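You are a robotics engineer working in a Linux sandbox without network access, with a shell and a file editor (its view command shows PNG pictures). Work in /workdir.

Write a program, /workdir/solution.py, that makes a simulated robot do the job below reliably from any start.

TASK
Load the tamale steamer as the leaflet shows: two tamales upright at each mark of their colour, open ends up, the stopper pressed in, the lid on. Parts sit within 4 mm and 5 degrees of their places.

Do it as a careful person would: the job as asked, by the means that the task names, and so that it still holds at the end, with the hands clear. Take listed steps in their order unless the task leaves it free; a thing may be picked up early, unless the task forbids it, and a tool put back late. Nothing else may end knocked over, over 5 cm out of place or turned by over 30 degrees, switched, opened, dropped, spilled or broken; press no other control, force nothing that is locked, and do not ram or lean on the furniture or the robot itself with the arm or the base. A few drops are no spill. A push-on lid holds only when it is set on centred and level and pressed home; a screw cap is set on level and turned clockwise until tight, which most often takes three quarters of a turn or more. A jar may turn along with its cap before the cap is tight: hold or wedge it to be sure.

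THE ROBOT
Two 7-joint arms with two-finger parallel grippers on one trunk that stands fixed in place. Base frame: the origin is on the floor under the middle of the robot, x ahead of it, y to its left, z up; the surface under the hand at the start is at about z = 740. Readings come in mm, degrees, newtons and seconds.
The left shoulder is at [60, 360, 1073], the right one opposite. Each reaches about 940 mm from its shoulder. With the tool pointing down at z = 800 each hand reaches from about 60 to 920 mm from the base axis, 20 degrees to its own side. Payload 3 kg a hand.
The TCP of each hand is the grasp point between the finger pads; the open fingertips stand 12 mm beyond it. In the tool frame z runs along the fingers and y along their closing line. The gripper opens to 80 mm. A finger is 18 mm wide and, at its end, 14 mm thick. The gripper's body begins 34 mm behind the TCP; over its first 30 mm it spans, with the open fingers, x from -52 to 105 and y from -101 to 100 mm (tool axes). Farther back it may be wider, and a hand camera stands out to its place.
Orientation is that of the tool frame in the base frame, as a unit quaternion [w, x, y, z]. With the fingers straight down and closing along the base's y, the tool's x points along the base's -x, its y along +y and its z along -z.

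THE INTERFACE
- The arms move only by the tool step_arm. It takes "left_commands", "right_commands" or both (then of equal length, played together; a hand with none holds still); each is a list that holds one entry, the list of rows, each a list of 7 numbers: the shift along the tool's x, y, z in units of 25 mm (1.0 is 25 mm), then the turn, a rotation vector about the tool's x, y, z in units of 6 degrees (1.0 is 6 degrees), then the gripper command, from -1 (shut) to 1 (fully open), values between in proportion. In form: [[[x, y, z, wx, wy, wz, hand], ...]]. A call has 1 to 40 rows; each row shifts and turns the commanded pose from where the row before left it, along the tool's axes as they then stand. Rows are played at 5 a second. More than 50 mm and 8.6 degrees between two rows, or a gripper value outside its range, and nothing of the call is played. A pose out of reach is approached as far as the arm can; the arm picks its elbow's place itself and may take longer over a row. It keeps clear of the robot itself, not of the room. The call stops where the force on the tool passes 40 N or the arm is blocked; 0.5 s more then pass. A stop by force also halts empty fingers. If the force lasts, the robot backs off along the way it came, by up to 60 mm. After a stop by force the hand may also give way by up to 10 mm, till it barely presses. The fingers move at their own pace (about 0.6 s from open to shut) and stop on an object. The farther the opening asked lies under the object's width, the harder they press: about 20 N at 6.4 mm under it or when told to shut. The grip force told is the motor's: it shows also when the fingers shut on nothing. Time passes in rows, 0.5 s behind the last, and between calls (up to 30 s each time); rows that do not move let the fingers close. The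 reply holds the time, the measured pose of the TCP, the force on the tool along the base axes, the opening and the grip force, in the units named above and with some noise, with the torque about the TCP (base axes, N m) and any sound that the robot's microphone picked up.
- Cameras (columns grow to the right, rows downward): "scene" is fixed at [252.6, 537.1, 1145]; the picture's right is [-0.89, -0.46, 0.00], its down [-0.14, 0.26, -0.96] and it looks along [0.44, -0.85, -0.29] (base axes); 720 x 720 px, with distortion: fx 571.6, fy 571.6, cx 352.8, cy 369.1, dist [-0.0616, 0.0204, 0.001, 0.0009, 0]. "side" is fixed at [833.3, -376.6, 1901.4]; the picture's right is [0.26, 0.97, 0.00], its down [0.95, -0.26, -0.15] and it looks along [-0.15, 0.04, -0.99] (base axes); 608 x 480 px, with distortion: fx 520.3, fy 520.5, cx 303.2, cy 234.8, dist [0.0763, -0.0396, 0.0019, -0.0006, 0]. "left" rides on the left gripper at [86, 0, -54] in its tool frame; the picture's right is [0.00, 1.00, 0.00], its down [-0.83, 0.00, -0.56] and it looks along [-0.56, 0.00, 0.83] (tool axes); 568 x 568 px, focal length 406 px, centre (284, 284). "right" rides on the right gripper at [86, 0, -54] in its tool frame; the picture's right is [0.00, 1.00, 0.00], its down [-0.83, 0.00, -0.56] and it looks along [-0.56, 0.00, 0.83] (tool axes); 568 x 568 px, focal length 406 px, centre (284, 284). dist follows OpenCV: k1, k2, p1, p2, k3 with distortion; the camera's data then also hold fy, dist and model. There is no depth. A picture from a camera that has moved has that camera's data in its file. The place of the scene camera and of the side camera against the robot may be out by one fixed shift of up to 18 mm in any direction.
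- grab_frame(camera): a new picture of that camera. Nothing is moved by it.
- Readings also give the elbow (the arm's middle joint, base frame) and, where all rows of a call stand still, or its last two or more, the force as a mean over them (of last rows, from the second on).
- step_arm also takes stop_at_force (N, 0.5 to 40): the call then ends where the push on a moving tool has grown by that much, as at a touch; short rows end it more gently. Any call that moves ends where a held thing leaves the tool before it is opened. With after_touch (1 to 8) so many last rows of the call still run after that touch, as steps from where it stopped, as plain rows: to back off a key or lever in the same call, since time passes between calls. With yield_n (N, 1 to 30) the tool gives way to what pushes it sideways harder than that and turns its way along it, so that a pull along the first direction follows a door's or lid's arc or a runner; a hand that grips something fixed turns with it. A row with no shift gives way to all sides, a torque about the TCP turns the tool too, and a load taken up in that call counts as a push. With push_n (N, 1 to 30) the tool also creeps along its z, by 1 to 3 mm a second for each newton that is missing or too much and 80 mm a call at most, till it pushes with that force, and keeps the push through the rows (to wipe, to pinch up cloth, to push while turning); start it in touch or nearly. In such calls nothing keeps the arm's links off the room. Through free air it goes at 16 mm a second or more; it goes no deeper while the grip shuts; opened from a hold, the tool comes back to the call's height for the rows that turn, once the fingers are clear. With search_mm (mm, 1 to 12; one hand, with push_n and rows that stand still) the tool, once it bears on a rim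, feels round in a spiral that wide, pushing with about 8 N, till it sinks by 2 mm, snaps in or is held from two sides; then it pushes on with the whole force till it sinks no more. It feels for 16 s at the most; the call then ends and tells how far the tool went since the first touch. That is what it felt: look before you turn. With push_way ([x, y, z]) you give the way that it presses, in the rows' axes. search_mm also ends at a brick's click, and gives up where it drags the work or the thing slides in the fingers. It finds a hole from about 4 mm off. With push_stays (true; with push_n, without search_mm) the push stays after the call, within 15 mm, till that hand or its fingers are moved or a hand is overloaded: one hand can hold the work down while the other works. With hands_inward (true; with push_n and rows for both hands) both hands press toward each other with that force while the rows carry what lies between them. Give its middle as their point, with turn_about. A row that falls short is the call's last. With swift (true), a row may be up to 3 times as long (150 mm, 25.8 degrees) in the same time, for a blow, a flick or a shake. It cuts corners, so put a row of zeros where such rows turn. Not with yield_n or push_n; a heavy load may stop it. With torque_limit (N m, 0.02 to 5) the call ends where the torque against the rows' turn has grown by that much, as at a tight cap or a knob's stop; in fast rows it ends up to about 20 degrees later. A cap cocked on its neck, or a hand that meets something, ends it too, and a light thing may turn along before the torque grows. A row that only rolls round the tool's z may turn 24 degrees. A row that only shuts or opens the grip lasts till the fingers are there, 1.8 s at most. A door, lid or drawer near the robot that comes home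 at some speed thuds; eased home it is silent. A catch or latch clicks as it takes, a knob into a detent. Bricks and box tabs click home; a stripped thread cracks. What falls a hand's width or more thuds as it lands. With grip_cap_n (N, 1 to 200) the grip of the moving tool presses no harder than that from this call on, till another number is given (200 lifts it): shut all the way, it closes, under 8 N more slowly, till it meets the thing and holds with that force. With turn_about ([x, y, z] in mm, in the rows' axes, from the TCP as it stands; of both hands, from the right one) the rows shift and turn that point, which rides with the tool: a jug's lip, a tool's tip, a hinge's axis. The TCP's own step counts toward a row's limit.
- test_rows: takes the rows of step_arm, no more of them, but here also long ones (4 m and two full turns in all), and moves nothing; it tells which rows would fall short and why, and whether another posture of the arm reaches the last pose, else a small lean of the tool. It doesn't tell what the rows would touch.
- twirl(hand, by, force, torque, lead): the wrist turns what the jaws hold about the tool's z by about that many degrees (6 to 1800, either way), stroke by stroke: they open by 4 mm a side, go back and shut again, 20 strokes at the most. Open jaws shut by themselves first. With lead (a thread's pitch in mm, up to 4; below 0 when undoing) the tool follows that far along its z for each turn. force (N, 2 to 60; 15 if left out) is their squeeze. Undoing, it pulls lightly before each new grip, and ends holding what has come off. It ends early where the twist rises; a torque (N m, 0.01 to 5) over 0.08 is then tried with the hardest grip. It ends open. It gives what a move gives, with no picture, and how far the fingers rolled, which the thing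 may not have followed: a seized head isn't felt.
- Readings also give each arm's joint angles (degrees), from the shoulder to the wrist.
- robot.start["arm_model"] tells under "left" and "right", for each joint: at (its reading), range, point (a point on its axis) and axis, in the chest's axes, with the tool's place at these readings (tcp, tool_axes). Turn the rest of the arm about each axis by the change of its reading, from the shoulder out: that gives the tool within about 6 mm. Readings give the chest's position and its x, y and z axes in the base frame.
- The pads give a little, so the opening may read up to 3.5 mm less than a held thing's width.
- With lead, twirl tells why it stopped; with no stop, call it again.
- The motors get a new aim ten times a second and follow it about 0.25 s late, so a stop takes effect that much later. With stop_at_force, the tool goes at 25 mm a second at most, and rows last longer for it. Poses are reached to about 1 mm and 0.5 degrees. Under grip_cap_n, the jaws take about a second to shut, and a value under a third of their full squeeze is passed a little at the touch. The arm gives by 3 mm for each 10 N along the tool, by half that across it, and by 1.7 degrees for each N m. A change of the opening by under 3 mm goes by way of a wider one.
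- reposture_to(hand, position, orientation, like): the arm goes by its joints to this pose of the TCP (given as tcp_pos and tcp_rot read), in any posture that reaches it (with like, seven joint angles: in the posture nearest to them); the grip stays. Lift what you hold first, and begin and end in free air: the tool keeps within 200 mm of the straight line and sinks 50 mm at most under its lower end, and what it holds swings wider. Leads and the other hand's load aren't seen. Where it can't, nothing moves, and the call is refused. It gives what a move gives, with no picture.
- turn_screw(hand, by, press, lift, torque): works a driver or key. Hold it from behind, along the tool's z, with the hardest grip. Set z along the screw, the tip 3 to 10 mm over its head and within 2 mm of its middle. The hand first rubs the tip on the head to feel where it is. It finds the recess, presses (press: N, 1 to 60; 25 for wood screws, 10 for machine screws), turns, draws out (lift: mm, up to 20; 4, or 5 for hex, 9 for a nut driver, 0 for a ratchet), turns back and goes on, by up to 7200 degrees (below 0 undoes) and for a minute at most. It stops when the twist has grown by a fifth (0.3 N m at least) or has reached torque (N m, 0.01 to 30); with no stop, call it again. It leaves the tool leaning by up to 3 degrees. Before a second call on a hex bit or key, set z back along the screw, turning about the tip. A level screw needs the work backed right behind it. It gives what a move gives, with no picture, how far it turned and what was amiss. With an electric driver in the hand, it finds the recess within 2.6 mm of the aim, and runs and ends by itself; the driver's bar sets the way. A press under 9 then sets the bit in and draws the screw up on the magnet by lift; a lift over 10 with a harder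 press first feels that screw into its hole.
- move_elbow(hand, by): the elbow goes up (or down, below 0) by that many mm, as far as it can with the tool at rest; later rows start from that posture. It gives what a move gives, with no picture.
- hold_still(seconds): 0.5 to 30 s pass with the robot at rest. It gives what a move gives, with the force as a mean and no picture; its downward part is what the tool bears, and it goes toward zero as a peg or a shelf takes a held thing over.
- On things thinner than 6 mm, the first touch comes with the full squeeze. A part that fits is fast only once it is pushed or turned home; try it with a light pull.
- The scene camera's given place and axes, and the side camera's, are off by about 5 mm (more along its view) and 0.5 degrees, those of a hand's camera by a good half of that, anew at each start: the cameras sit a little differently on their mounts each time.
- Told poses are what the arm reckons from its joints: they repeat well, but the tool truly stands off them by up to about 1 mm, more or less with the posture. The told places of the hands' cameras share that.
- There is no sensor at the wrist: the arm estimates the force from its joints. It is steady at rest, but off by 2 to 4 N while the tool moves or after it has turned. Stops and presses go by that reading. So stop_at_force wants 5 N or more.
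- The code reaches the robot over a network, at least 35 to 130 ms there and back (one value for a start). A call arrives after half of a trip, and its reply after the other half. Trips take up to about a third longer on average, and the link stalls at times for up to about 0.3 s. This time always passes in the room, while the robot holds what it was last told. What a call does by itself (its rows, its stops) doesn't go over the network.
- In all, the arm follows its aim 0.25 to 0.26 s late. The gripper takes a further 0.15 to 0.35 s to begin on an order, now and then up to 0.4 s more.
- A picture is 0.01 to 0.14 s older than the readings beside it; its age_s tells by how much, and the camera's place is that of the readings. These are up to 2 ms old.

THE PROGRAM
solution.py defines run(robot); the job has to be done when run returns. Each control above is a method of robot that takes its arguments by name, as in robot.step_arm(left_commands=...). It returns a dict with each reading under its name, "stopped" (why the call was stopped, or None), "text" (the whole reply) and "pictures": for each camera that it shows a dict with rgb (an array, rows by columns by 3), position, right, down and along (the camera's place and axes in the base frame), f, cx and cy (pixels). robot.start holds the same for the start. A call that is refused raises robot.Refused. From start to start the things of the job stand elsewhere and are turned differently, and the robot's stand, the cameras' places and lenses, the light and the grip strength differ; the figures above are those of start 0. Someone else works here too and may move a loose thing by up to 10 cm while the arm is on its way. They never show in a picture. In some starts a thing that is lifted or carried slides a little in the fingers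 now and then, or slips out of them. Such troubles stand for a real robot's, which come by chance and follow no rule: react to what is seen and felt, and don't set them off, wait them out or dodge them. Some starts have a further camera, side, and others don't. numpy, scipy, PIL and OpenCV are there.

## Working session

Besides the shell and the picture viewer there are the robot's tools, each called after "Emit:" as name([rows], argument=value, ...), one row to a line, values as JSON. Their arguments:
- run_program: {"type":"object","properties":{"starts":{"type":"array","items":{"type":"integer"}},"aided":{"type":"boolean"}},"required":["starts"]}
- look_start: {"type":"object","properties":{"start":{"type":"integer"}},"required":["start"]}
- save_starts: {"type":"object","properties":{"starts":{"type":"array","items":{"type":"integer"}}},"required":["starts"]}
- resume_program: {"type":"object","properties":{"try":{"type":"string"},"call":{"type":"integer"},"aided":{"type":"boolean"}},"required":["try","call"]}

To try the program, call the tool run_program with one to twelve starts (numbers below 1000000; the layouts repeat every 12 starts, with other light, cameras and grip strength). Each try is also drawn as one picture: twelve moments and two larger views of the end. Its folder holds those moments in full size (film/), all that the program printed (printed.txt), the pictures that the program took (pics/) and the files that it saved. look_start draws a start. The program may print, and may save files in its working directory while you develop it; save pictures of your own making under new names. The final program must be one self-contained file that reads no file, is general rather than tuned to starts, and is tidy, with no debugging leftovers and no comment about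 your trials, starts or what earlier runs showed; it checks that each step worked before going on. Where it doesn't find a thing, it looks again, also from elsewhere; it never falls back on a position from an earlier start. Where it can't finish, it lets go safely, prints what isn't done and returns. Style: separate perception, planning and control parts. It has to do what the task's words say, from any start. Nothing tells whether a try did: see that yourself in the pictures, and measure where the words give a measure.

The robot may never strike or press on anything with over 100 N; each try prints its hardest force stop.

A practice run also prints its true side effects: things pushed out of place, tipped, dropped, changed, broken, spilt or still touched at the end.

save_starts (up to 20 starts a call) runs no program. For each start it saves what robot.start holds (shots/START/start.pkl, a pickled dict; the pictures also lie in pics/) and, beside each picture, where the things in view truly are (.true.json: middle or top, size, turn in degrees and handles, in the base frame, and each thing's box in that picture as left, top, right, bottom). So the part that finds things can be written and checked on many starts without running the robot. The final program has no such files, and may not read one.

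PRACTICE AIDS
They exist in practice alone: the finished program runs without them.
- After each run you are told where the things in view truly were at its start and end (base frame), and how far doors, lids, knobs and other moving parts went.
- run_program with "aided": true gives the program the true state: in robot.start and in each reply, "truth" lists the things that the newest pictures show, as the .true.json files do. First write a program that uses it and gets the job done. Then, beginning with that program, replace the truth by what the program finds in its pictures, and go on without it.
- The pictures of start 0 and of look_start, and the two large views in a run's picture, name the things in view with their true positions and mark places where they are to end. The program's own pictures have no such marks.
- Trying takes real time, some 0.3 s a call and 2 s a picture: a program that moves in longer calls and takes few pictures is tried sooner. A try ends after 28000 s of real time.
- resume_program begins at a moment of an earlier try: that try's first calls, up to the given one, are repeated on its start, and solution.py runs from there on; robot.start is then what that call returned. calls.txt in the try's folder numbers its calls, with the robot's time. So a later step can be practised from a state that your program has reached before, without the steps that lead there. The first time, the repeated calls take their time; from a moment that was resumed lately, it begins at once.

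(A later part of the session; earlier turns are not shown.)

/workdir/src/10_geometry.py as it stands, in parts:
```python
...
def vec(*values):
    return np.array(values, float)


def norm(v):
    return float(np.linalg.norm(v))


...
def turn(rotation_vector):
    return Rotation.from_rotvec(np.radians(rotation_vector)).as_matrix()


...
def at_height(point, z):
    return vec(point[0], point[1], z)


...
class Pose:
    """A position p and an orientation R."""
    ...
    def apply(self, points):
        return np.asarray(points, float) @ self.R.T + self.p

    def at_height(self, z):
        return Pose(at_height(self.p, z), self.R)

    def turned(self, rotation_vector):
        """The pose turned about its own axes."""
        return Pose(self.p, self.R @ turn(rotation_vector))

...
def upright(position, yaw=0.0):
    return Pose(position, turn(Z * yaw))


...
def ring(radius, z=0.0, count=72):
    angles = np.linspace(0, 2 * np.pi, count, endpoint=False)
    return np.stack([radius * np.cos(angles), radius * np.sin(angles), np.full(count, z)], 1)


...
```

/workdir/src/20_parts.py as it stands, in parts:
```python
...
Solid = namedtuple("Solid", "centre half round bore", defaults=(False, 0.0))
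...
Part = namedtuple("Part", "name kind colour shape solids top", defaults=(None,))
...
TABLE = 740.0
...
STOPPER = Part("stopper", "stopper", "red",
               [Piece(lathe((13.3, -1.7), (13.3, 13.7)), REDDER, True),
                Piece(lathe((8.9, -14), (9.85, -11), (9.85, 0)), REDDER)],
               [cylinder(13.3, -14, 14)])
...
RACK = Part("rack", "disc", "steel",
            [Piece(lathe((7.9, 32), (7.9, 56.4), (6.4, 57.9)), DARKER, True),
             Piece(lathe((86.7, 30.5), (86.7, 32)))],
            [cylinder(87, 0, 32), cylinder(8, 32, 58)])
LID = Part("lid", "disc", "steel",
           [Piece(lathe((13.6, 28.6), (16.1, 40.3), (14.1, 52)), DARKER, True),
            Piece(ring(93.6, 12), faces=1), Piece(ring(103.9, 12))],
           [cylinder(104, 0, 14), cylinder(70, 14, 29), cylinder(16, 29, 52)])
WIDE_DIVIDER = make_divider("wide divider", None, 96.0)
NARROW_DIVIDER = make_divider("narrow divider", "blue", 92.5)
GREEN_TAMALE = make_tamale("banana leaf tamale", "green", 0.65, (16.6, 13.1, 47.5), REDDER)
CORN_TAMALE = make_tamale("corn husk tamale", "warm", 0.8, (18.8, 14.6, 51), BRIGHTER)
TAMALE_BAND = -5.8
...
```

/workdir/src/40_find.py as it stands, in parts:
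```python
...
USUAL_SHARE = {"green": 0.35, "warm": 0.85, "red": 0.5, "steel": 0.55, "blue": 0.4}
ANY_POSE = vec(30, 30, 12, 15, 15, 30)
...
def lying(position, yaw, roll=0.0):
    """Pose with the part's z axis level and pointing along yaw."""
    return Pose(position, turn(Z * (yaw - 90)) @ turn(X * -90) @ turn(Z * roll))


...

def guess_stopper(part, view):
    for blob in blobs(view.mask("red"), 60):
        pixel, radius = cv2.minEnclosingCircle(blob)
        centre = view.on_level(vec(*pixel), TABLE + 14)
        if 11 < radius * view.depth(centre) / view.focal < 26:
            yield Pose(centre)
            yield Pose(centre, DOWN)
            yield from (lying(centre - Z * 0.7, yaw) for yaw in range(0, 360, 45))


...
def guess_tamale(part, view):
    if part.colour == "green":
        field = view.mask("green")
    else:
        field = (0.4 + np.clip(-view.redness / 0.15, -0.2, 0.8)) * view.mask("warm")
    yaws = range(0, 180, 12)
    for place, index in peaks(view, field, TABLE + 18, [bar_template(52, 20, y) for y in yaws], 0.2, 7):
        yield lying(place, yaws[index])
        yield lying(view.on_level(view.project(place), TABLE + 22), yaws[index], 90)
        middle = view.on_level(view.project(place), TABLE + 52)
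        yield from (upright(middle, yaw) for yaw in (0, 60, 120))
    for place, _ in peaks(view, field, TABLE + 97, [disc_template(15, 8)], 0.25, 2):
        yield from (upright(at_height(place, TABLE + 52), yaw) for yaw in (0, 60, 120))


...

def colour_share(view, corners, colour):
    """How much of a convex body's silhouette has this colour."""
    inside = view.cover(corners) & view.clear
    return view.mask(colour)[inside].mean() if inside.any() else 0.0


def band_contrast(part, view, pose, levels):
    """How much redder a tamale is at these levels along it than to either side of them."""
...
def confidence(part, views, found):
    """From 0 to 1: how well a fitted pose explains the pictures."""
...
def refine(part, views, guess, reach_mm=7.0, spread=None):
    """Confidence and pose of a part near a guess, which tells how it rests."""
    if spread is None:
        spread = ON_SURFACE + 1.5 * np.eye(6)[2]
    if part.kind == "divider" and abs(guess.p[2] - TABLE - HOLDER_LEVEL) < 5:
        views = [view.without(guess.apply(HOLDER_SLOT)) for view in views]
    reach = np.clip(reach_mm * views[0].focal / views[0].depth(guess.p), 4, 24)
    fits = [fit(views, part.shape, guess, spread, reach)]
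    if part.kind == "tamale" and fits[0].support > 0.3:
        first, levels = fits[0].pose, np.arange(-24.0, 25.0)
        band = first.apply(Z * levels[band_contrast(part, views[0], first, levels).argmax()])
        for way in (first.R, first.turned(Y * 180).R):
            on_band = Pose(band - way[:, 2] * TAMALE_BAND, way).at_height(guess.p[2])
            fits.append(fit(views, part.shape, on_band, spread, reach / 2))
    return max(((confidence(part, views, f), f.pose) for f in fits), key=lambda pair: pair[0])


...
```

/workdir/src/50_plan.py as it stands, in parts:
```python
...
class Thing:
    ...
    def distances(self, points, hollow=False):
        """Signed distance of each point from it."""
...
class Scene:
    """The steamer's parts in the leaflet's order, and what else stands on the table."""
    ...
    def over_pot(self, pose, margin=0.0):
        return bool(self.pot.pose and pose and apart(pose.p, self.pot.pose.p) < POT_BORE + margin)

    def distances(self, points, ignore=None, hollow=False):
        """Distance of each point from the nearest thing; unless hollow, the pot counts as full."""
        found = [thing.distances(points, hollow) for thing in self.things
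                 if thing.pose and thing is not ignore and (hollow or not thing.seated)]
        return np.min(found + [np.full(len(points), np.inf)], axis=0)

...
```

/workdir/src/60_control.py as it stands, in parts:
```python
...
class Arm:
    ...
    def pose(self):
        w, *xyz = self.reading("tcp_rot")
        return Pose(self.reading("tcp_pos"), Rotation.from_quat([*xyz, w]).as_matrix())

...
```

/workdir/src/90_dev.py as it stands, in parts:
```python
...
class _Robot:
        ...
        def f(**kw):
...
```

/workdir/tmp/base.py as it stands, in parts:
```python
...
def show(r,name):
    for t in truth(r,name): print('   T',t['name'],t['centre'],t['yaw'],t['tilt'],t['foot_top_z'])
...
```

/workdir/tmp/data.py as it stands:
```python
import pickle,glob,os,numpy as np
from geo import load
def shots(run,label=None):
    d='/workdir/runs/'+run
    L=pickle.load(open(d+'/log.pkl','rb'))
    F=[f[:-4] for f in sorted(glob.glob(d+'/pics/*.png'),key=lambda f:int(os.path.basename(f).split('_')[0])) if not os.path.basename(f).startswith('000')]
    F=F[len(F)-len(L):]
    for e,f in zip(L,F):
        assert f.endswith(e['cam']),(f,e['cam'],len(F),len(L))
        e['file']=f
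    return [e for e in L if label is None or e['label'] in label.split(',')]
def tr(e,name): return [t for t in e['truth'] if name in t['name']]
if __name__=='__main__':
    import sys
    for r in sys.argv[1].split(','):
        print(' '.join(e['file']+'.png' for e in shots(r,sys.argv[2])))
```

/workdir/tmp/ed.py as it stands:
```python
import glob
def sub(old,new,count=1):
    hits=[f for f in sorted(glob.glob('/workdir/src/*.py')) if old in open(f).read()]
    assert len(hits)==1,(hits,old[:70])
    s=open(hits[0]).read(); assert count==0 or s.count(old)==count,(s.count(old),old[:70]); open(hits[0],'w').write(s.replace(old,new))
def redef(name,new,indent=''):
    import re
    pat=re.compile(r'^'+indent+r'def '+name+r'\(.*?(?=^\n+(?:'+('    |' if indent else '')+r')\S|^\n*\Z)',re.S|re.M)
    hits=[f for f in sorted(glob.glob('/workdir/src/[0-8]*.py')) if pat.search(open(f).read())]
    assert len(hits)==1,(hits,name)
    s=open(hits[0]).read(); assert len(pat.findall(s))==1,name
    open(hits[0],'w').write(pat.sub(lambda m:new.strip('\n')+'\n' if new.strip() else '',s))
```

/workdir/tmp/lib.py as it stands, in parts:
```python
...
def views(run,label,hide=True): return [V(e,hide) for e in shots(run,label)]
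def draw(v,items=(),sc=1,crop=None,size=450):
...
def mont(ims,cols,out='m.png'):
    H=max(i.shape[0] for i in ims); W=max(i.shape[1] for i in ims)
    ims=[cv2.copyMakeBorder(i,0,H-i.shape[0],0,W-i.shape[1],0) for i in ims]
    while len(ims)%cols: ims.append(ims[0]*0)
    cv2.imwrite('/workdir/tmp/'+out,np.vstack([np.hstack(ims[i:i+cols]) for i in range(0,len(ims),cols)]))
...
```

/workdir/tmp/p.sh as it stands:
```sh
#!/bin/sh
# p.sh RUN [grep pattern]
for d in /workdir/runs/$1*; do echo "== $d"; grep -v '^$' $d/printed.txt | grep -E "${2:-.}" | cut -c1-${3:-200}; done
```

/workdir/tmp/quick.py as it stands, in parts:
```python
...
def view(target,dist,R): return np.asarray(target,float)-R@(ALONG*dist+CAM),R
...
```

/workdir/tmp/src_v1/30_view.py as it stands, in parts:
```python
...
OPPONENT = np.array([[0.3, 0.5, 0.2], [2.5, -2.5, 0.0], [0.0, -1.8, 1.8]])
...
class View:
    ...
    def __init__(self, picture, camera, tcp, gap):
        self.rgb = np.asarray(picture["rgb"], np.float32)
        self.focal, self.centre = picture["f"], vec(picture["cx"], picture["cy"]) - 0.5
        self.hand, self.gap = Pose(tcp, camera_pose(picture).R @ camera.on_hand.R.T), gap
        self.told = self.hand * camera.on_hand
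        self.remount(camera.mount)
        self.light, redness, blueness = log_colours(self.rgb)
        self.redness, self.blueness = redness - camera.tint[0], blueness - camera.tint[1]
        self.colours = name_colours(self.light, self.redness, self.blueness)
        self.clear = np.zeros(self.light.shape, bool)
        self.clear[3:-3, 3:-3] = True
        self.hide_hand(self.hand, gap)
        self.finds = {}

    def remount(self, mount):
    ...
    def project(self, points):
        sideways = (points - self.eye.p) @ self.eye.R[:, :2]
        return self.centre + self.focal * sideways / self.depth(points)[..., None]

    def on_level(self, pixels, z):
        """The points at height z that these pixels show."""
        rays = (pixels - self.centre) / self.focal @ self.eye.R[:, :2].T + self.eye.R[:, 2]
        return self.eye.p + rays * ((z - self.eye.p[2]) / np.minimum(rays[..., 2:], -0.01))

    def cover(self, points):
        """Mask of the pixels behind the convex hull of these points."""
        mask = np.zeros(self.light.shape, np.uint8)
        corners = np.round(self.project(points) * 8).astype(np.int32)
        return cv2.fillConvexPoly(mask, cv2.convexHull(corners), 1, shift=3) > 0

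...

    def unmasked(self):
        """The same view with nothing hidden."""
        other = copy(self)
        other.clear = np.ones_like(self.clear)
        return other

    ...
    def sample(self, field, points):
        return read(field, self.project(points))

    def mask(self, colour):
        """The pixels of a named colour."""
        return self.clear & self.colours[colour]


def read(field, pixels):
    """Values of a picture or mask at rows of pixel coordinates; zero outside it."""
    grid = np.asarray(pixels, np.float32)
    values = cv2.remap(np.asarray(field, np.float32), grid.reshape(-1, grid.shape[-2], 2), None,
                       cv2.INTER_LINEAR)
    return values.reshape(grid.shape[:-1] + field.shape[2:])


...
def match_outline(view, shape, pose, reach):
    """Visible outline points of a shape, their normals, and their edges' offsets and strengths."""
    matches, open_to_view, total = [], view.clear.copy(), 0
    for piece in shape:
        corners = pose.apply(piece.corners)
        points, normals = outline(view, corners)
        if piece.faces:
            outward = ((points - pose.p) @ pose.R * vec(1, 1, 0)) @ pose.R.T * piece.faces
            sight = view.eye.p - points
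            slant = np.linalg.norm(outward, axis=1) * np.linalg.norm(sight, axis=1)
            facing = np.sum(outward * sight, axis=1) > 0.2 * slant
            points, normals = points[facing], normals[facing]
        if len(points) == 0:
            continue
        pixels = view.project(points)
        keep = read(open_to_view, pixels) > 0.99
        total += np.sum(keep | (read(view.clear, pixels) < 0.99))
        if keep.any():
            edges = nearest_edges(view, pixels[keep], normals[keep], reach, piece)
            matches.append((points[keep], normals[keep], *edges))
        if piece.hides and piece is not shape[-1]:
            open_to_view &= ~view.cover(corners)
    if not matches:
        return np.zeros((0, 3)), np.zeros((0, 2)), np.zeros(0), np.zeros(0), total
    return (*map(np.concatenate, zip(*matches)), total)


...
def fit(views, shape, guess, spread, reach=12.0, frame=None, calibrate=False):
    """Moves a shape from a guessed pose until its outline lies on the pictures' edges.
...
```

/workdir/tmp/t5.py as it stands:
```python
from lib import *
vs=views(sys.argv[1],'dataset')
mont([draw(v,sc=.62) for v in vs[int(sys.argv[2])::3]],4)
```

View /workdir/tmp/m.png

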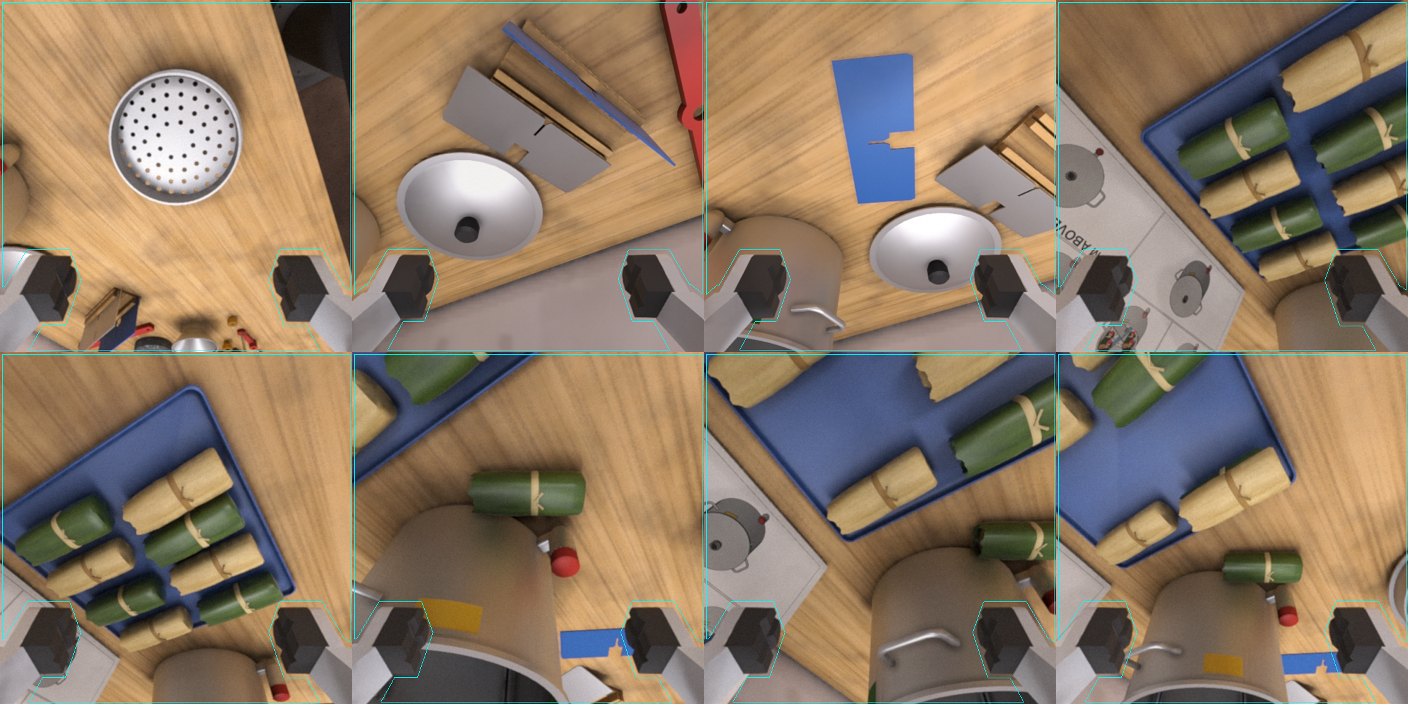

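Emit:
resume_program(try="017_start21", call=152, aided=true)

```text
start 21: the program ran to its end; ended at 1151 s after 428 calls; force stops 0; side effects: none; picture: runs/019_start21/film.png
truly, at the start (base frame, mm): steaming rack middle [396.0, -89.0, 769.0], turned -1.0 degrees; wide divider middle [818.0, 134.0, 788.0], turned 9.0 degrees; narrow divider middle [811.0, 181.0, 788.0], turned 9.0 degrees; banana leaf tamale middle [613.0, -451.0, 760.0], turned -102.0 degrees; banana leaf tamale middle [721.0, -552.0, 760.0], turned -106.0 degrees; corn husk tamale middle [596.0, -518.0, 760.0], turned -103.0 degrees; corn husk tamale middle [562.0, -654.0, 760.0], turned -105.0 degrees; banana leaf tamale middle [580.0, -584.0, 760.0], turned -102.0 degrees; banana leaf tamale middle [688.0, -686.0, 760.0], turned -106.0 degrees; corn husk tamale middle [739.0, -483.0, 760.0], turned -103.0 degrees; corn husk tamale middle [705.0, -618.0, 760.0], turned -105.0 degrees; steamer lid middle [875.0, -20.0, 766.0], turned -90.0 degrees; filler stopper middle [589.0, -360.0, 754.0], turned 59.0 degrees; steamer pot middle [747.0, -240.0, 820.0], turned -90.0 degrees; tamale tray middle [650.0, -568.0, 746.0], turned -104.0 degrees
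truly, at the end (base frame, mm): steaming rack middle [766.0, -239.0, 773.0], turned 10.0 degrees; wide divider middle [766.0, -240.0, 816.0], turned -91.0 degrees; narrow divider middle [766.0, -240.0, 816.0], turned 179.0 degrees; banana leaf tamale middle [603.0, -183.0, 761.0], turned 70.0 degrees; banana leaf tamale middle [790.0, -297.0, 828.0], turned 134.0 degrees; corn husk tamale middle [708.0, -263.0, 828.0], turned 44.0 degrees; corn husk tamale middle [742.0, -300.0, 828.0], turned 43.0 degrees; banana leaf tamale middle [742.0, -182.0, 828.0], turned 135.0 degrees; banana leaf tamale middle [687.0, -687.0, 760.0], turned -106.0 degrees; corn husk tamale middle [500.0, -58.0, 792.0], turned 155.0 degrees; corn husk tamale middle [740.0, -173.0, 932.0], turned 35.0 degrees; steamer lid middle [875.0, -20.0, 766.0], turned -90.0 degrees; filler stopper middle [640.0, -238.0, 792.0], turned 110.0 degrees; crank nut middle [545.0, 380.0, 748.0], turned -90.0 degrees; mill crank middle [547.0, 493.0, 777.0], turned -87.0 degrees; corn hopper middle [650.0, 370.0, 767.0], turned -90.0 degrees
```

```bash
cd /workdir; tmp/p.sh 019 . 150 | grep -vE "STEP|thud|locate|grip|confirm" | head -40; cd tmp; python3 t5.py 019_start21 1
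```

```text
== /workdir/runs/019_start21
  [215 403] judge banana True [ 0.2 -1.1  0. ] [0.  0.  1.9] sup 0.95 pot [ 765.4 -240.2  740. ] -0.6  0.0 err [-0.8 -0.1 -0. ] (135.0 0)
  [258 492] FAKE DROP [708.7, -215.1, 1022.7]
  [268 514] LANDED banana leaf tamale [603.0, -183.0, 761.0] 70.0 90
  [278 535] !! step_arm right [660.4, -679.3, 817.3] [-0.8, -1.0, 0.9] [-42.  43.  16.  96. -15.  43.  -3.] ['stopped in row 4 (right hand): the held 
  [289 554] LANDED banana leaf tamale [687.0, -687.0, 760.0] -106.0 90
  [344 668] judge banana True [-0.4 -0.9  0. ] [0. 0. 1.] sup 0.92 pot [ 765.5 -240.   740. ] -0.6  0.0 err [-0.5 -0.4  0. ] (134.0 0)
  [384 760] FAKE DROP [791.2, -181.4, 1023.3]
  [394 780] LANDED corn husk tamale [740.0, -173.0, 932.0] 35.0 0
  [442 880] !! step_arm right [804.8, -215.0, 1130.1] [1.1, -1.8, -2.2] [  8.  56.  10.  23.  -8. 101. -28.] ['right hand out of reach, approached as 
the right hand fell short of its aim
  [506 1011] FAKE DROP [741.5, -297.1, 1023.0]
  [516 1031] LANDED corn husk tamale [742.0, -300.0, 828.0] 43.0 0
  [579 1147] judge corn h True [-0.5 -2.   0. ] [0.  0.  0.3] sup 0.95 pot [ 765.2 -240.   740. ] -0.6  0.0 err [-0.9 -0.1  0. ] (44.0 0)
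```

View /workdir/tmp/m.png

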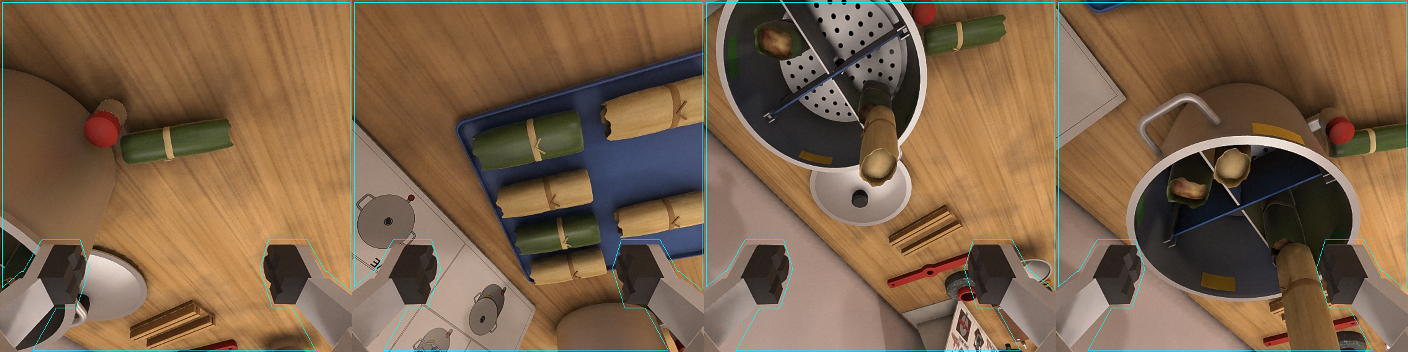

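```bash
cd /workdir/tmp && cat > e5.py <<'EOF'
from ed import *
sub('''        self.finds = {}
''','''        self.horizon = np.full(self.light.shape, 1e4, np.float32)
        self.finds = {}
''')
sub('''    def on_level(self, pixels, z):
        """The points at height z that these pixels show."""
        rays = (pixels - self.centre) / self.focal @ self.eye.R[:, :2].T + self.eye.R[:, 2]
''','''    def rays(self, pixels):
        return (pixels - self.centre) / self.focal @ self.eye.R[:, :2].T + self.eye.R[:, 2]

    def on_level(self, pixels, z):
        """The points at height z that these pixels show."""
        rays = self.rays(pixels)
''')
sub('''    def unmasked(self):''','''    def hide_behind(self, distances):
        """Notes how deep each pixel sees before it meets the solids that have these distances."""
        size = len(self.light)
        ticks = np.arange(2.5, size, 6)
        rays = self.rays(np.stack(np.meshgrid(ticks, ticks), -1).reshape(-1, 2))
        depth, going = np.full(len(rays), 60.0), np.arange(len(rays))
        for _ in range(40):
            free = np.clip(distances(self.eye.p + rays[going] * depth[going, None]), 0, 1e4)
            depth[going] += free / np.linalg.norm(rays[going], axis=1)
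            going = going[(free > 1.5) & (depth[going] < 900)]
        self.horizon = cv2.resize(np.float32(depth.reshape(len(ticks), -1)), (size, size),
                                  interpolation=cv2.INTER_NEAREST)

    def shows(self, points):
        """Whether each point lies open to view."""
        return self.sample(self.horizon * self.clear, points) + 6 > self.depth(points)

    def unmasked(self):''')
sub('''        total += np.sum(keep | (read(view.clear, pixels) < 0.99))
''','''        total += np.sum(keep | (read(view.clear, pixels) < 0.99))
        keep &= read(view.horizon, pixels) + 6 > view.depth(points)
''')
sub('''
    def shows(self, points):
        """Whether each point lies open to view."""
        return self.sample(self.horizon * self.clear, points) + 6 > self.depth(points)
''','')
sub('''    if part.colour == "green":
        field = view.mask("green")
    else:
        field = (0.4 + np.clip(-view.redness / 0.15, -0.2, 0.8)) * view.mask("warm")
    yaws = range(0, 180, 12)''','''    field, yaws = likeness(part, view), range(0, 180, 12)''')
sub('''def guess_stopper(part, view):''','''def likeness(part, view):
    """How much each pixel has the part's colour; corn husk is a little yellower than the table."""
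    if part.colour == "warm":
        return (0.4 + np.clip(-view.redness / 0.15, -0.2, 0.8)) * view.mask("warm")
    return view.mask(part.colour) * 1.0 if part.colour else 0.4 + 0.6 * view.mask("steel")


def guess_stopper(part, view):''')
sub('''            on_band = Pose(band - way[:, 2] * TAMALE_BAND, way).at_height(guess.p[2])
''','''            on_band = Pose(band - way[:, 2] * TAMALE_BAND, way)
            on_band = on_band if spread is ANY_POSE else on_band.at_height(guess.p[2])
''')
sub('''    return max(((confidence(part, views, f), f.pose) for f in fits), key=lambda pair: pair[0])
''','''    if part.kind == "divider" and guess.tilt > 10:
        fits.append(fit(views, part.shape, fits[0].pose.turned(X * 180), spread, reach / 2))
    return surest((confidence(part, views, f), f.pose) for f in fits)


def surest(finds):
    return max(finds, key=lambda pair: pair[0], default=(0.0, None))
''')
s=open('/workdir/src/40_find.py').read().rstrip()+'''


class Evidence:
    """A picture's edges and colours, laid out for rating thousands of poses of a part at once."""

    COMPASS = ring(1.0, count=16)[:, :2].astype(np.float32)

    def __init__(self, part, view):
        logs = np.log(cv2.GaussianBlur(view.rgb, (0, 0), 1.3) + 12) @ np.float32(OPPONENT.T)
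        down, across = np.gradient(logs, axis=(0, 1))
        edges = np.stack([np.linalg.norm(across * c + down * s, axis=2) for c, s in self.COMPASS[:8]], -1)
        self.edges = np.clip((edges - 0.7 * np.roll(edges, 4, -1)) / 0.04 - 0.2, 0, 1)
        self.view, self.colour, self.horizon = view, likeness(part, view), view.horizon * view.clear
        self.wide_edges = self.edges

    def loosen(self, pixels):
        """Lets an edge count from this far away."""
        grown = cv2.dilate(self.edges, np.ones((2 * int(pixels / 2) + 1,) * 2, np.uint8))
        self.wide_edges = cv2.GaussianBlur(grown, (0, 0), pixels / 2)

    def cells(self, points):
        pixels = np.clip(np.rint(self.view.project(points)), 0, len(self.colour) - 1).astype(int)
        return pixels[..., 1], pixels[..., 0]

    def shown_colour(self, points):
        """Whether each point is open to view, and how much it has the part's colour there."""
        cells = self.cells(points)
        shows = self.horizon[cells] + 6 > self.view.depth(points)
        return shows, self.colour[cells] * shows

    def rate(self, bodies):
        """How well each body, given by its corners, agrees with the picture."""
        pixels = np.float32(self.view.project(bodies))
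        extreme = np.argmax(self.COMPASS @ pixels.transpose(0, 2, 1), axis=2)[..., None]
        corners, pixels = (np.take_along_axis(values, extreme, 1) for values in (bodies, pixels))
        sides, steps = (np.roll(values, -1, 1) - values for values in (corners, pixels))
        points = corners[:, :, None] + sides[:, :, None] * vec(1, 3, 5, 7)[:, None] / 8
        normal = np.rint(np.arctan2(-steps[..., :1], steps[..., 1:]) * 8 / np.pi).astype(int) % 8
        lengths = np.linalg.norm(steps, axis=2, keepdims=True) + 1e-6
        weights = self.shown_colour(points)[0] * lengths / (4 * lengths.sum(1, keepdims=True))
        on_edge = np.sum(weights * self.wide_edges[(*self.cells(points), normal)], (1, 2))
        inside = points + (bodies.mean(1)[:, None, None] - points) * vec(0.2, 0.6, 0.3, 0.5)[:, None]
        coloured = np.sum(weights * self.colour[self.cells(inside)], (1, 2))
        return (on_edge + 0.1) * (coloured + 0.1) / (weights.sum((1, 2)) + 0.3) ** 2


def guess_any_pose(part, views, middle, radius):
    """Likely poses of a part that may lie askew: random ones, of which the best are varied in turn."""
    chance, pictures = np.random.default_rng(0), [Evidence(part, view) for view in views]
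    corners = part.shape[-1].corners
    corners = corners[::max(1, len(corners) // 70)]
    places = at_height(middle, TABLE + 110) + chance.uniform(-1, 1, (200000, 3)) * vec(radius, radius, 110)
    shows, colours = np.sum([picture.shown_colour(places) for picture in pictures], axis=0)
    odds = (colours / (shows + 0.5)) ** 6 + 1e-9
    places = chance.choice(places, 30000, p=odds / odds.sum())
    turns = Rotation.random(len(places), chance).as_matrix()
    for scatter in (12, 10, 8, 6, 5, 4, 3, 2):
        ratings = np.ones(len(places))
        for picture in pictures:
            picture.loosen(scatter)
            for batch in np.array_split(np.arange(len(places)), len(places) // 1000 + 1):
                ratings[batch] *= picture.rate(corners @ turns[batch].transpose(0, 2, 1) + places[batch, None])
        order = np.argsort(-ratings)
        kinds = np.hstack([places / 16, abs(turns[:, :, 2]) * 3])[order].astype(int)
        best = order[np.sort(np.unique(kinds, axis=0, return_index=True)[1])[:2 * scatter ** 2]]
        leaders = [Pose(places[i], turns[i]) for i in best[:6]]
        parents = np.resize(best, 6000)
        changes = chance.normal(0, scatter / 2, (len(parents), 6))
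        changes[:len(best)] = 0
        places = places[parents] + changes[:, :3]
        levers = [np.linalg.norm(np.cross(corners, axis), axis=1).max() for axis in np.eye(3)]
        turns = turns[parents] @ turn(np.degrees(changes[:, 3:] / levers))
    return leaders


'''
open('/workdir/src/40_find.py','w').write(s)
EOF
python3 e5.py; cat > t6.py <<'EOF'
from lib import *
import time
NM={'stopper':STOPPER,'rack':RACK,'lid':LID,'wide':WIDE_DIVIDER,'narrow':NARROW_DIVIDER,'banana':GREEN_TAMALE,'corn husk':CORN_TAMALE}
def scene_of(e):
    sc=Scene(); sc.tray.part=Part('tray','fixture','blue',[],[Solid(*s) for s in e['tray']])
    for t,(p,s,t.seated,t.troubles) in zip(sc.things,e['full']): t.pose,t.seat=p and Pose(*p),s and Pose(*s)
    return sc
if __name__=='__main__':
  ims=[]
  for run in sys.argv[1].split(','):
    vs=views(run,'dataset')
    for i in range(0,len(vs),3):
        W=vs[i:i+3]; x=W[0].e['target']; part=next(p for k,p in NM.items() if k in x['name']); sc=scene_of(W[0].e)
        if part is STOPPER: continue
        t0=time.time()
        for v in W: v.hide_behind(lambda P:np.min([t.distances(P,True) for t in sc.things if t is sc.pot or t.seated],0))
        t1=time.time(); G=guess_any_pose(part,W,vec(*x['centre'])+vec(50,-40,0),170); t2=time.time()
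        twins=[t for t in sc.parts if t.pose and norm(t.pose.p-x['centre'])>2]
        R=[refine(part,W,g,spread=ANY_POSE) for g in G]; s,p=surest(R)
        print(x['name'][:8],x['centre'],x['yaw'],x['tilt'],'-> %.2f'%s,(p.p-x['centre']).round(1),round(p.yaw),round(p.tilt),'| %.1f %.1f %.1f s'%(t1-t0,t2-t1,time.time()-t2),[round(s,2) for s,_ in R])
        ims.append(draw(W[1],[(part.shape,p)],sc=.55))
  mont(ims,4)
EOF
python3 t6.py 018_start10,019_start21
```

```text
steaming [409.0, -144.0, 769.0] 180.0 162 -> 0.04 [  5.   13.  -25.7] -56 37 | 0.0 5.8 0.3 s [0.03, 0.0, 0.04, 0.0, 0.0, 0.0]
wide div [798.0, 120.0, 753.0] 24.0 72 -> 0.97 [-0.3  0.1  0.9] -156 71 | 0.0 5.1 0.9 s [0.97, 0.97, 0.97, 0.97, 0.97, 0.97]
narrow d [645.0, 13.0, 741.0] -25.0 90 -> 0.97 [-0.1  0.1 -0.1] -25 90 | 0.1 5.4 0.9 s [0.97, 0.97, 0.97, 0.97, 0.97, 0.97]
banana l [731.0, -626.0, 760.0] -91.0 90 -> 0.71 [  9.5 126.9  -2.6] -85 89 | 0.1 5.6 1.7 s [0.54, 0.68, 0.57, 0.68, 0.71, 0.54]
corn hus [605.0, -605.0, 760.0] -87.0 90 -> 0.93 [  5.2 103.9   1.1] 92 90 | 0.1 6.4 1.2 s [0.93, 0.92, 0.93, 0.93, 0.93, 0.93]
banana l [631.0, -302.0, 756.0] -120.0 90 -> 0.70 [-0.9  0.   1. ] 60 90 | 0.1 6.0 1.2 s [0.7, 0.7, 0.6, 0.49, 0.46, 0.47]
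corn hus [740.0, -433.0, 760.0] -86.0 90 -> 0.94 [-0.4 -0.1  0.3] -86 90 | 0.1 7.3 1.2 s [0.94, 0.94, 0.94, 0.93, 0.93, 0.93]
corn hus [600.0, -437.0, 792.0] -89.0 90 -> 0.94 [139.    3.9 -32.3] -86 89 | 0.1 8.2 1.2 s [0.92, 0.94, 0.94, 0.94, 0.94, 0.94]
banana l [603.0, -183.0, 761.0] 70.0 90 -> 0.89 [-0.8 -0.  -0. ] -108 89 | 0.2 5.7 1.1 s [0.88, 0.89, 0.89, 0.89, 0.89, 0.89]
banana l [687.0, -687.0, 760.0] -106.0 90 -> 0.89 [-0.9  0.   0.1] -106 90 | 0.1 5.7 2.1 s [0.88, 0.89, 0.89, 0.88, 0.84, 0.83]
corn hus [740.0, -173.0, 932.0] 35.0 0 -> 0.93 [ -0.2  -1.4 -11.3] -145 180 | 0.3 7.8 1.2 s [0.93, 0.93, 0.93, 0.93, 0.43, 0.43]
corn hus [742.0, -300.0, 828.0] 43.0 0 -> 0.26 [11.5 -3.6  5.8] 99 167 | 0.3 6.1 0.6 s [0.14, 0.08, 0.26, 0.21, 0.16, 0.15]
```

```bash
cd /workdir/tmp && cat > e6.py <<'EOF'
from ed import *
sub('''        total += np.sum(keep | (read(view.clear, pixels) < 0.99))
        keep &= read(view.horizon, pixels) + 6 > view.depth(points)
''','''        in_front = read(view.horizon, pixels) + 6 > view.depth(points)
        total += np.sum((keep | (read(view.clear, pixels) < 0.99)) * np.where(in_front, 1, 0.3))
        keep &= in_front
''')
redef('colour_share','''
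def colour_share(views, corners, colour):
    """How much of a convex body's visible silhouette has this colour."""
    inside = np.concatenate([
        view.colours[colour][view.cover(corners) & view.clear & (view.horizon > view.depth(corners).mean())]
        for view in views])
    return inside.mean() if len(inside) else 0.0
''')
redef('confidence','''
def tamale_marks(part, views, pose):
    """From 0 to 1: how plainly the tie or the filling shows where this pose puts them."""
    tie = np.mean([band_contrast(part, view, pose, TAMALE_BAND)[0] for view in views]) / 0.025
    if tie < 1 and pose.tilt < 45:
        return max(tie, fit(views, part.top[:1], pose, vec(1, 1, 1, 0, 0, 0), 3).support ** 2)
    return np.clip(tie, 0, 1)


def confidence(part, views, found):
    """From 0 to 1: how well a fitted pose explains the pictures."""
    pose = found.pose
    score = found.support * min(1.0, found.seen / (0.45 if part.kind == "divider" else 0.7))
    if part.colour:
        share = colour_share(views, pose.apply(part.shape[-1].corners), part.colour)
        score *= min(1.0, share / USUAL_SHARE[part.colour]) ** 2
    if part.kind == "disc":
        score *= min(1.0, colour_share(views, pose.apply(part.shape[0].corners), "black") / 0.5)
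    if part.kind == "tamale" and score > 0.3:
        score *= (1 + tamale_marks(part, views, pose)) / 2 * (0.9 if pose.tilt > 145 else 1)
    return float(score)
''')
sub('def guess_any_pose(part, views, middle, radius):','def guess_any_pose(part, views, middle, radius, distances):')
sub('''        ratings = np.ones(len(places))
''','''        cores = places[:, None] + 0.6 * corners[::len(corners) // 7] @ turns.transpose(0, 2, 1)
        free = np.minimum(distances(cores.reshape(-1, 3)).reshape(len(places), -1), cores[..., 2] - TABLE)
        ratings = np.exp(np.minimum(free + 2, 0).mean(1) / 2)
''')
sub('''    odds = (colours / (shows + 0.5)) ** 6 + 1e-9
''','''    odds = (colours / (shows + 0.5)) ** 6 * (distances(places) > -3) + 1e-9
''')
EOF
python3 e6.py; python3 - <<'EOF'
s=open('t6.py').read()
s=s.replace("        t0=time.time()\n","        t0=time.time(); me=min((t for t in sc.parts if t.pose and t.part is part),key=lambda t:norm(t.pose.p-x['centre']))\n        for t in sc.tamales:\n            if t.pose and t is not me and np.allclose(t.pose.R,np.eye(3)): y=min((y for v in W for y in v.e['truth']),key=lambda y:norm(y['centre']-t.pose.p)); t.pose=lying(y['centre'],y['yaw']+90) if y['tilt']>45 else upright(y['centre'],y['yaw'])\n").replace("vec(50,-40,0),170)","vec(50,-40,0),170,lambda P:sc.distances(P,me,True))")
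open('t6.py','w').write(s)
EOF
python3 t6.py 018_start10,019_start21 | cut -c1-150; cat > t7.py <<'EOF'
from t6 import *
# seated tamales as in-pot test objects
run='019_start21'; vs=views(run,'dataset'); ov=views(run,'_run'); ims=[]
for W in ([ov[1]]+vs[6:8],[ov[2]]+vs[9:11]):
    sc=scene_of(W[1].e)
    for me in [t for t in sc.tamales if sc.over_pot(t.pose) and t.pose.p[2]<850]:
        part=me.part
        for v in W: v.hide_behind(lambda P:np.min([t.distances(P,True) for t in sc.things if t is sc.pot or (t.seated and t is not me)],0))
        y=min(W[0].e['truth'],key=lambda y:norm(y['centre']-me.pose.p)); true=upright(y['centre'],y['yaw'])
        f=fit(W,part.shape,true,vec(2,2,2,2,2,2),4)
        G=guess_any_pose(part,W,sc.pot.pose.p,110,lambda P:sc.distances(P,me,True)); s,p=surest(refine(part,W,g,spread=ANY_POSE) for g in G)
        print(part.name[:6],'true: sup %.2f seen %.2f col %.2f marks %.2f conf %.2f'%(f.support,f.seen,colour_share(W,true.apply(me.skin),part.colour),tamale_marks(part,W,f.pose),confidence(part,W,f)),'found %.2f'%s,p.p-true.p,round(p.tilt),G[0].p-true.p)
    for v in W:
        im=draw(v,sc=.7); im=np.clip(im*1.6,0,255).astype(np.uint8)
        for c,k in(('green',(0,255,0)),('warm',(0,0,255))): m=cv2.resize(v.mask(c).astype(np.uint8),im.shape[:2])>0; im[m^ndimage.binary_erosion(m)]=k
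        ims.append(im)
mont(ims,3)
EOF
python3 t7.py
```

```text
steaming [409.0, -144.0, 769.0] 180.0 162 -> 0.02 [  5.4   4.1 -21.6] -174 18 | 0.1 9.8 0.6 s [0.0, 0.0, 0.02, 0.02, 0.01, 0.0]
wide div [798.0, 120.0, 753.0] 24.0 72 -> 0.97 [-0.2  0.1  0.9] 24 71 | 0.1 8.1 0.8 s [0.97, 0.97, 0.97, 0.97, 0.97, 0.97]
narrow d [645.0, 13.0, 741.0] -25.0 90 -> 0.97 [-0.1  0.1 -0.1] 155 90 | 0.1 8.1 0.9 s [0.97, 0.97, 0.97, 0.97, 0.63, 0.42]
banana l [731.0, -626.0, 760.0] -91.0 90 -> 0.85 [-1.4  0.8  0.8] -91 90 | 0.1 10.6 1.6 s [0.84, 0.85, 0.84, 0.84, 0.55, 0.55]
corn hus [605.0, -605.0, 760.0] -87.0 90 -> 0.93 [-0.7  0.7  0.6] 94 90 | 0.1 10.9 2.0 s [0.93, 0.93, 0.93, 0.44, 0.93, 0.66]
banana l [631.0, -302.0, 756.0] -120.0 90 -> 0.81 [-0.6  0.3  0.3] -120 89 | 0.1 9.2 1.3 s [0.81, 0.8, 0.29, 0.81, 0.29, 0.59]
corn hus [740.0, -433.0, 760.0] -86.0 90 -> 0.94 [-0.5 -0.1  0.4] 94 90 | 0.1 7.4 1.2 s [0.93, 0.93, 0.93, 0.94, 0.93, 0.93]
corn hus [600.0, -437.0, 792.0] -89.0 90 -> 0.92 [-1.3  0.  -0.2] -89 90 | 0.1 7.4 1.2 s [0.91, 0.92, 0.91, 0.92, 0.92, 0.92]
banana l [603.0, -183.0, 761.0] 70.0 90 -> 0.89 [-0.8 -0.   0.1] -107 89 | 0.2 7.4 1.1 s [0.89, 0.89, 0.89, 0.89, 0.89, 0.89]
banana l [687.0, -687.0, 760.0] -106.0 90 -> 0.89 [-0.9 -0.   0.2] 74 90 | 0.1 8.0 1.3 s [0.88, 0.88, 0.88, 0.89, 0.77, 0.88]
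corn hus [740.0, -173.0, 932.0] 35.0 0 -> 0.91 [-0.  -1.3  0. ] 35 0 | 0.2 7.4 1.1 s [0.91, 0.91, 0.91, 0.91, 0.91, 0.26]
corn hus [742.0, -300.0, 828.0] 43.0 0 -> 0.34 [ 7.6 -1.8  2.2] 43 11 | 0.2 7.3 0.7 s [0.16, 0.17, 0.17, 0.34, 0.27, 0.17]
banana true: sup 0.24 seen 0.67 col 0.06 marks 0.20 conf 0.01 found 0.35 [-88.85 -17.22 -86.28] 47 [-92.96 -18.84 -74.97]
banana true: sup 0.80 seen 0.38 col 0.43 marks 0.38 conf 0.30 found 0.46 [-130.83   93.12  -67.32] 92 [-139.44   93.01  -65.43]
banana true: sup 0.39 seen 0.79 col 0.36 marks 1.00 conf 0.39 found 0.28 [  2.81 -24.72  29.65] 45 [ 24.15 -18.72  -3.35]
banana true: sup 0.80 seen 0.28 col 0.41 marks 0.56 conf 0.25 found 0.18 [-69.37  95.11  44.41] 95 [-68.25  98.74  44.92]
corn h true: sup 0.81 seen 0.60 col 0.86 marks 0.69 conf 0.58 found 0.50 [ 8.01 -1.99  2.18] 11 [ 9.66 -0.86  5.62]
```

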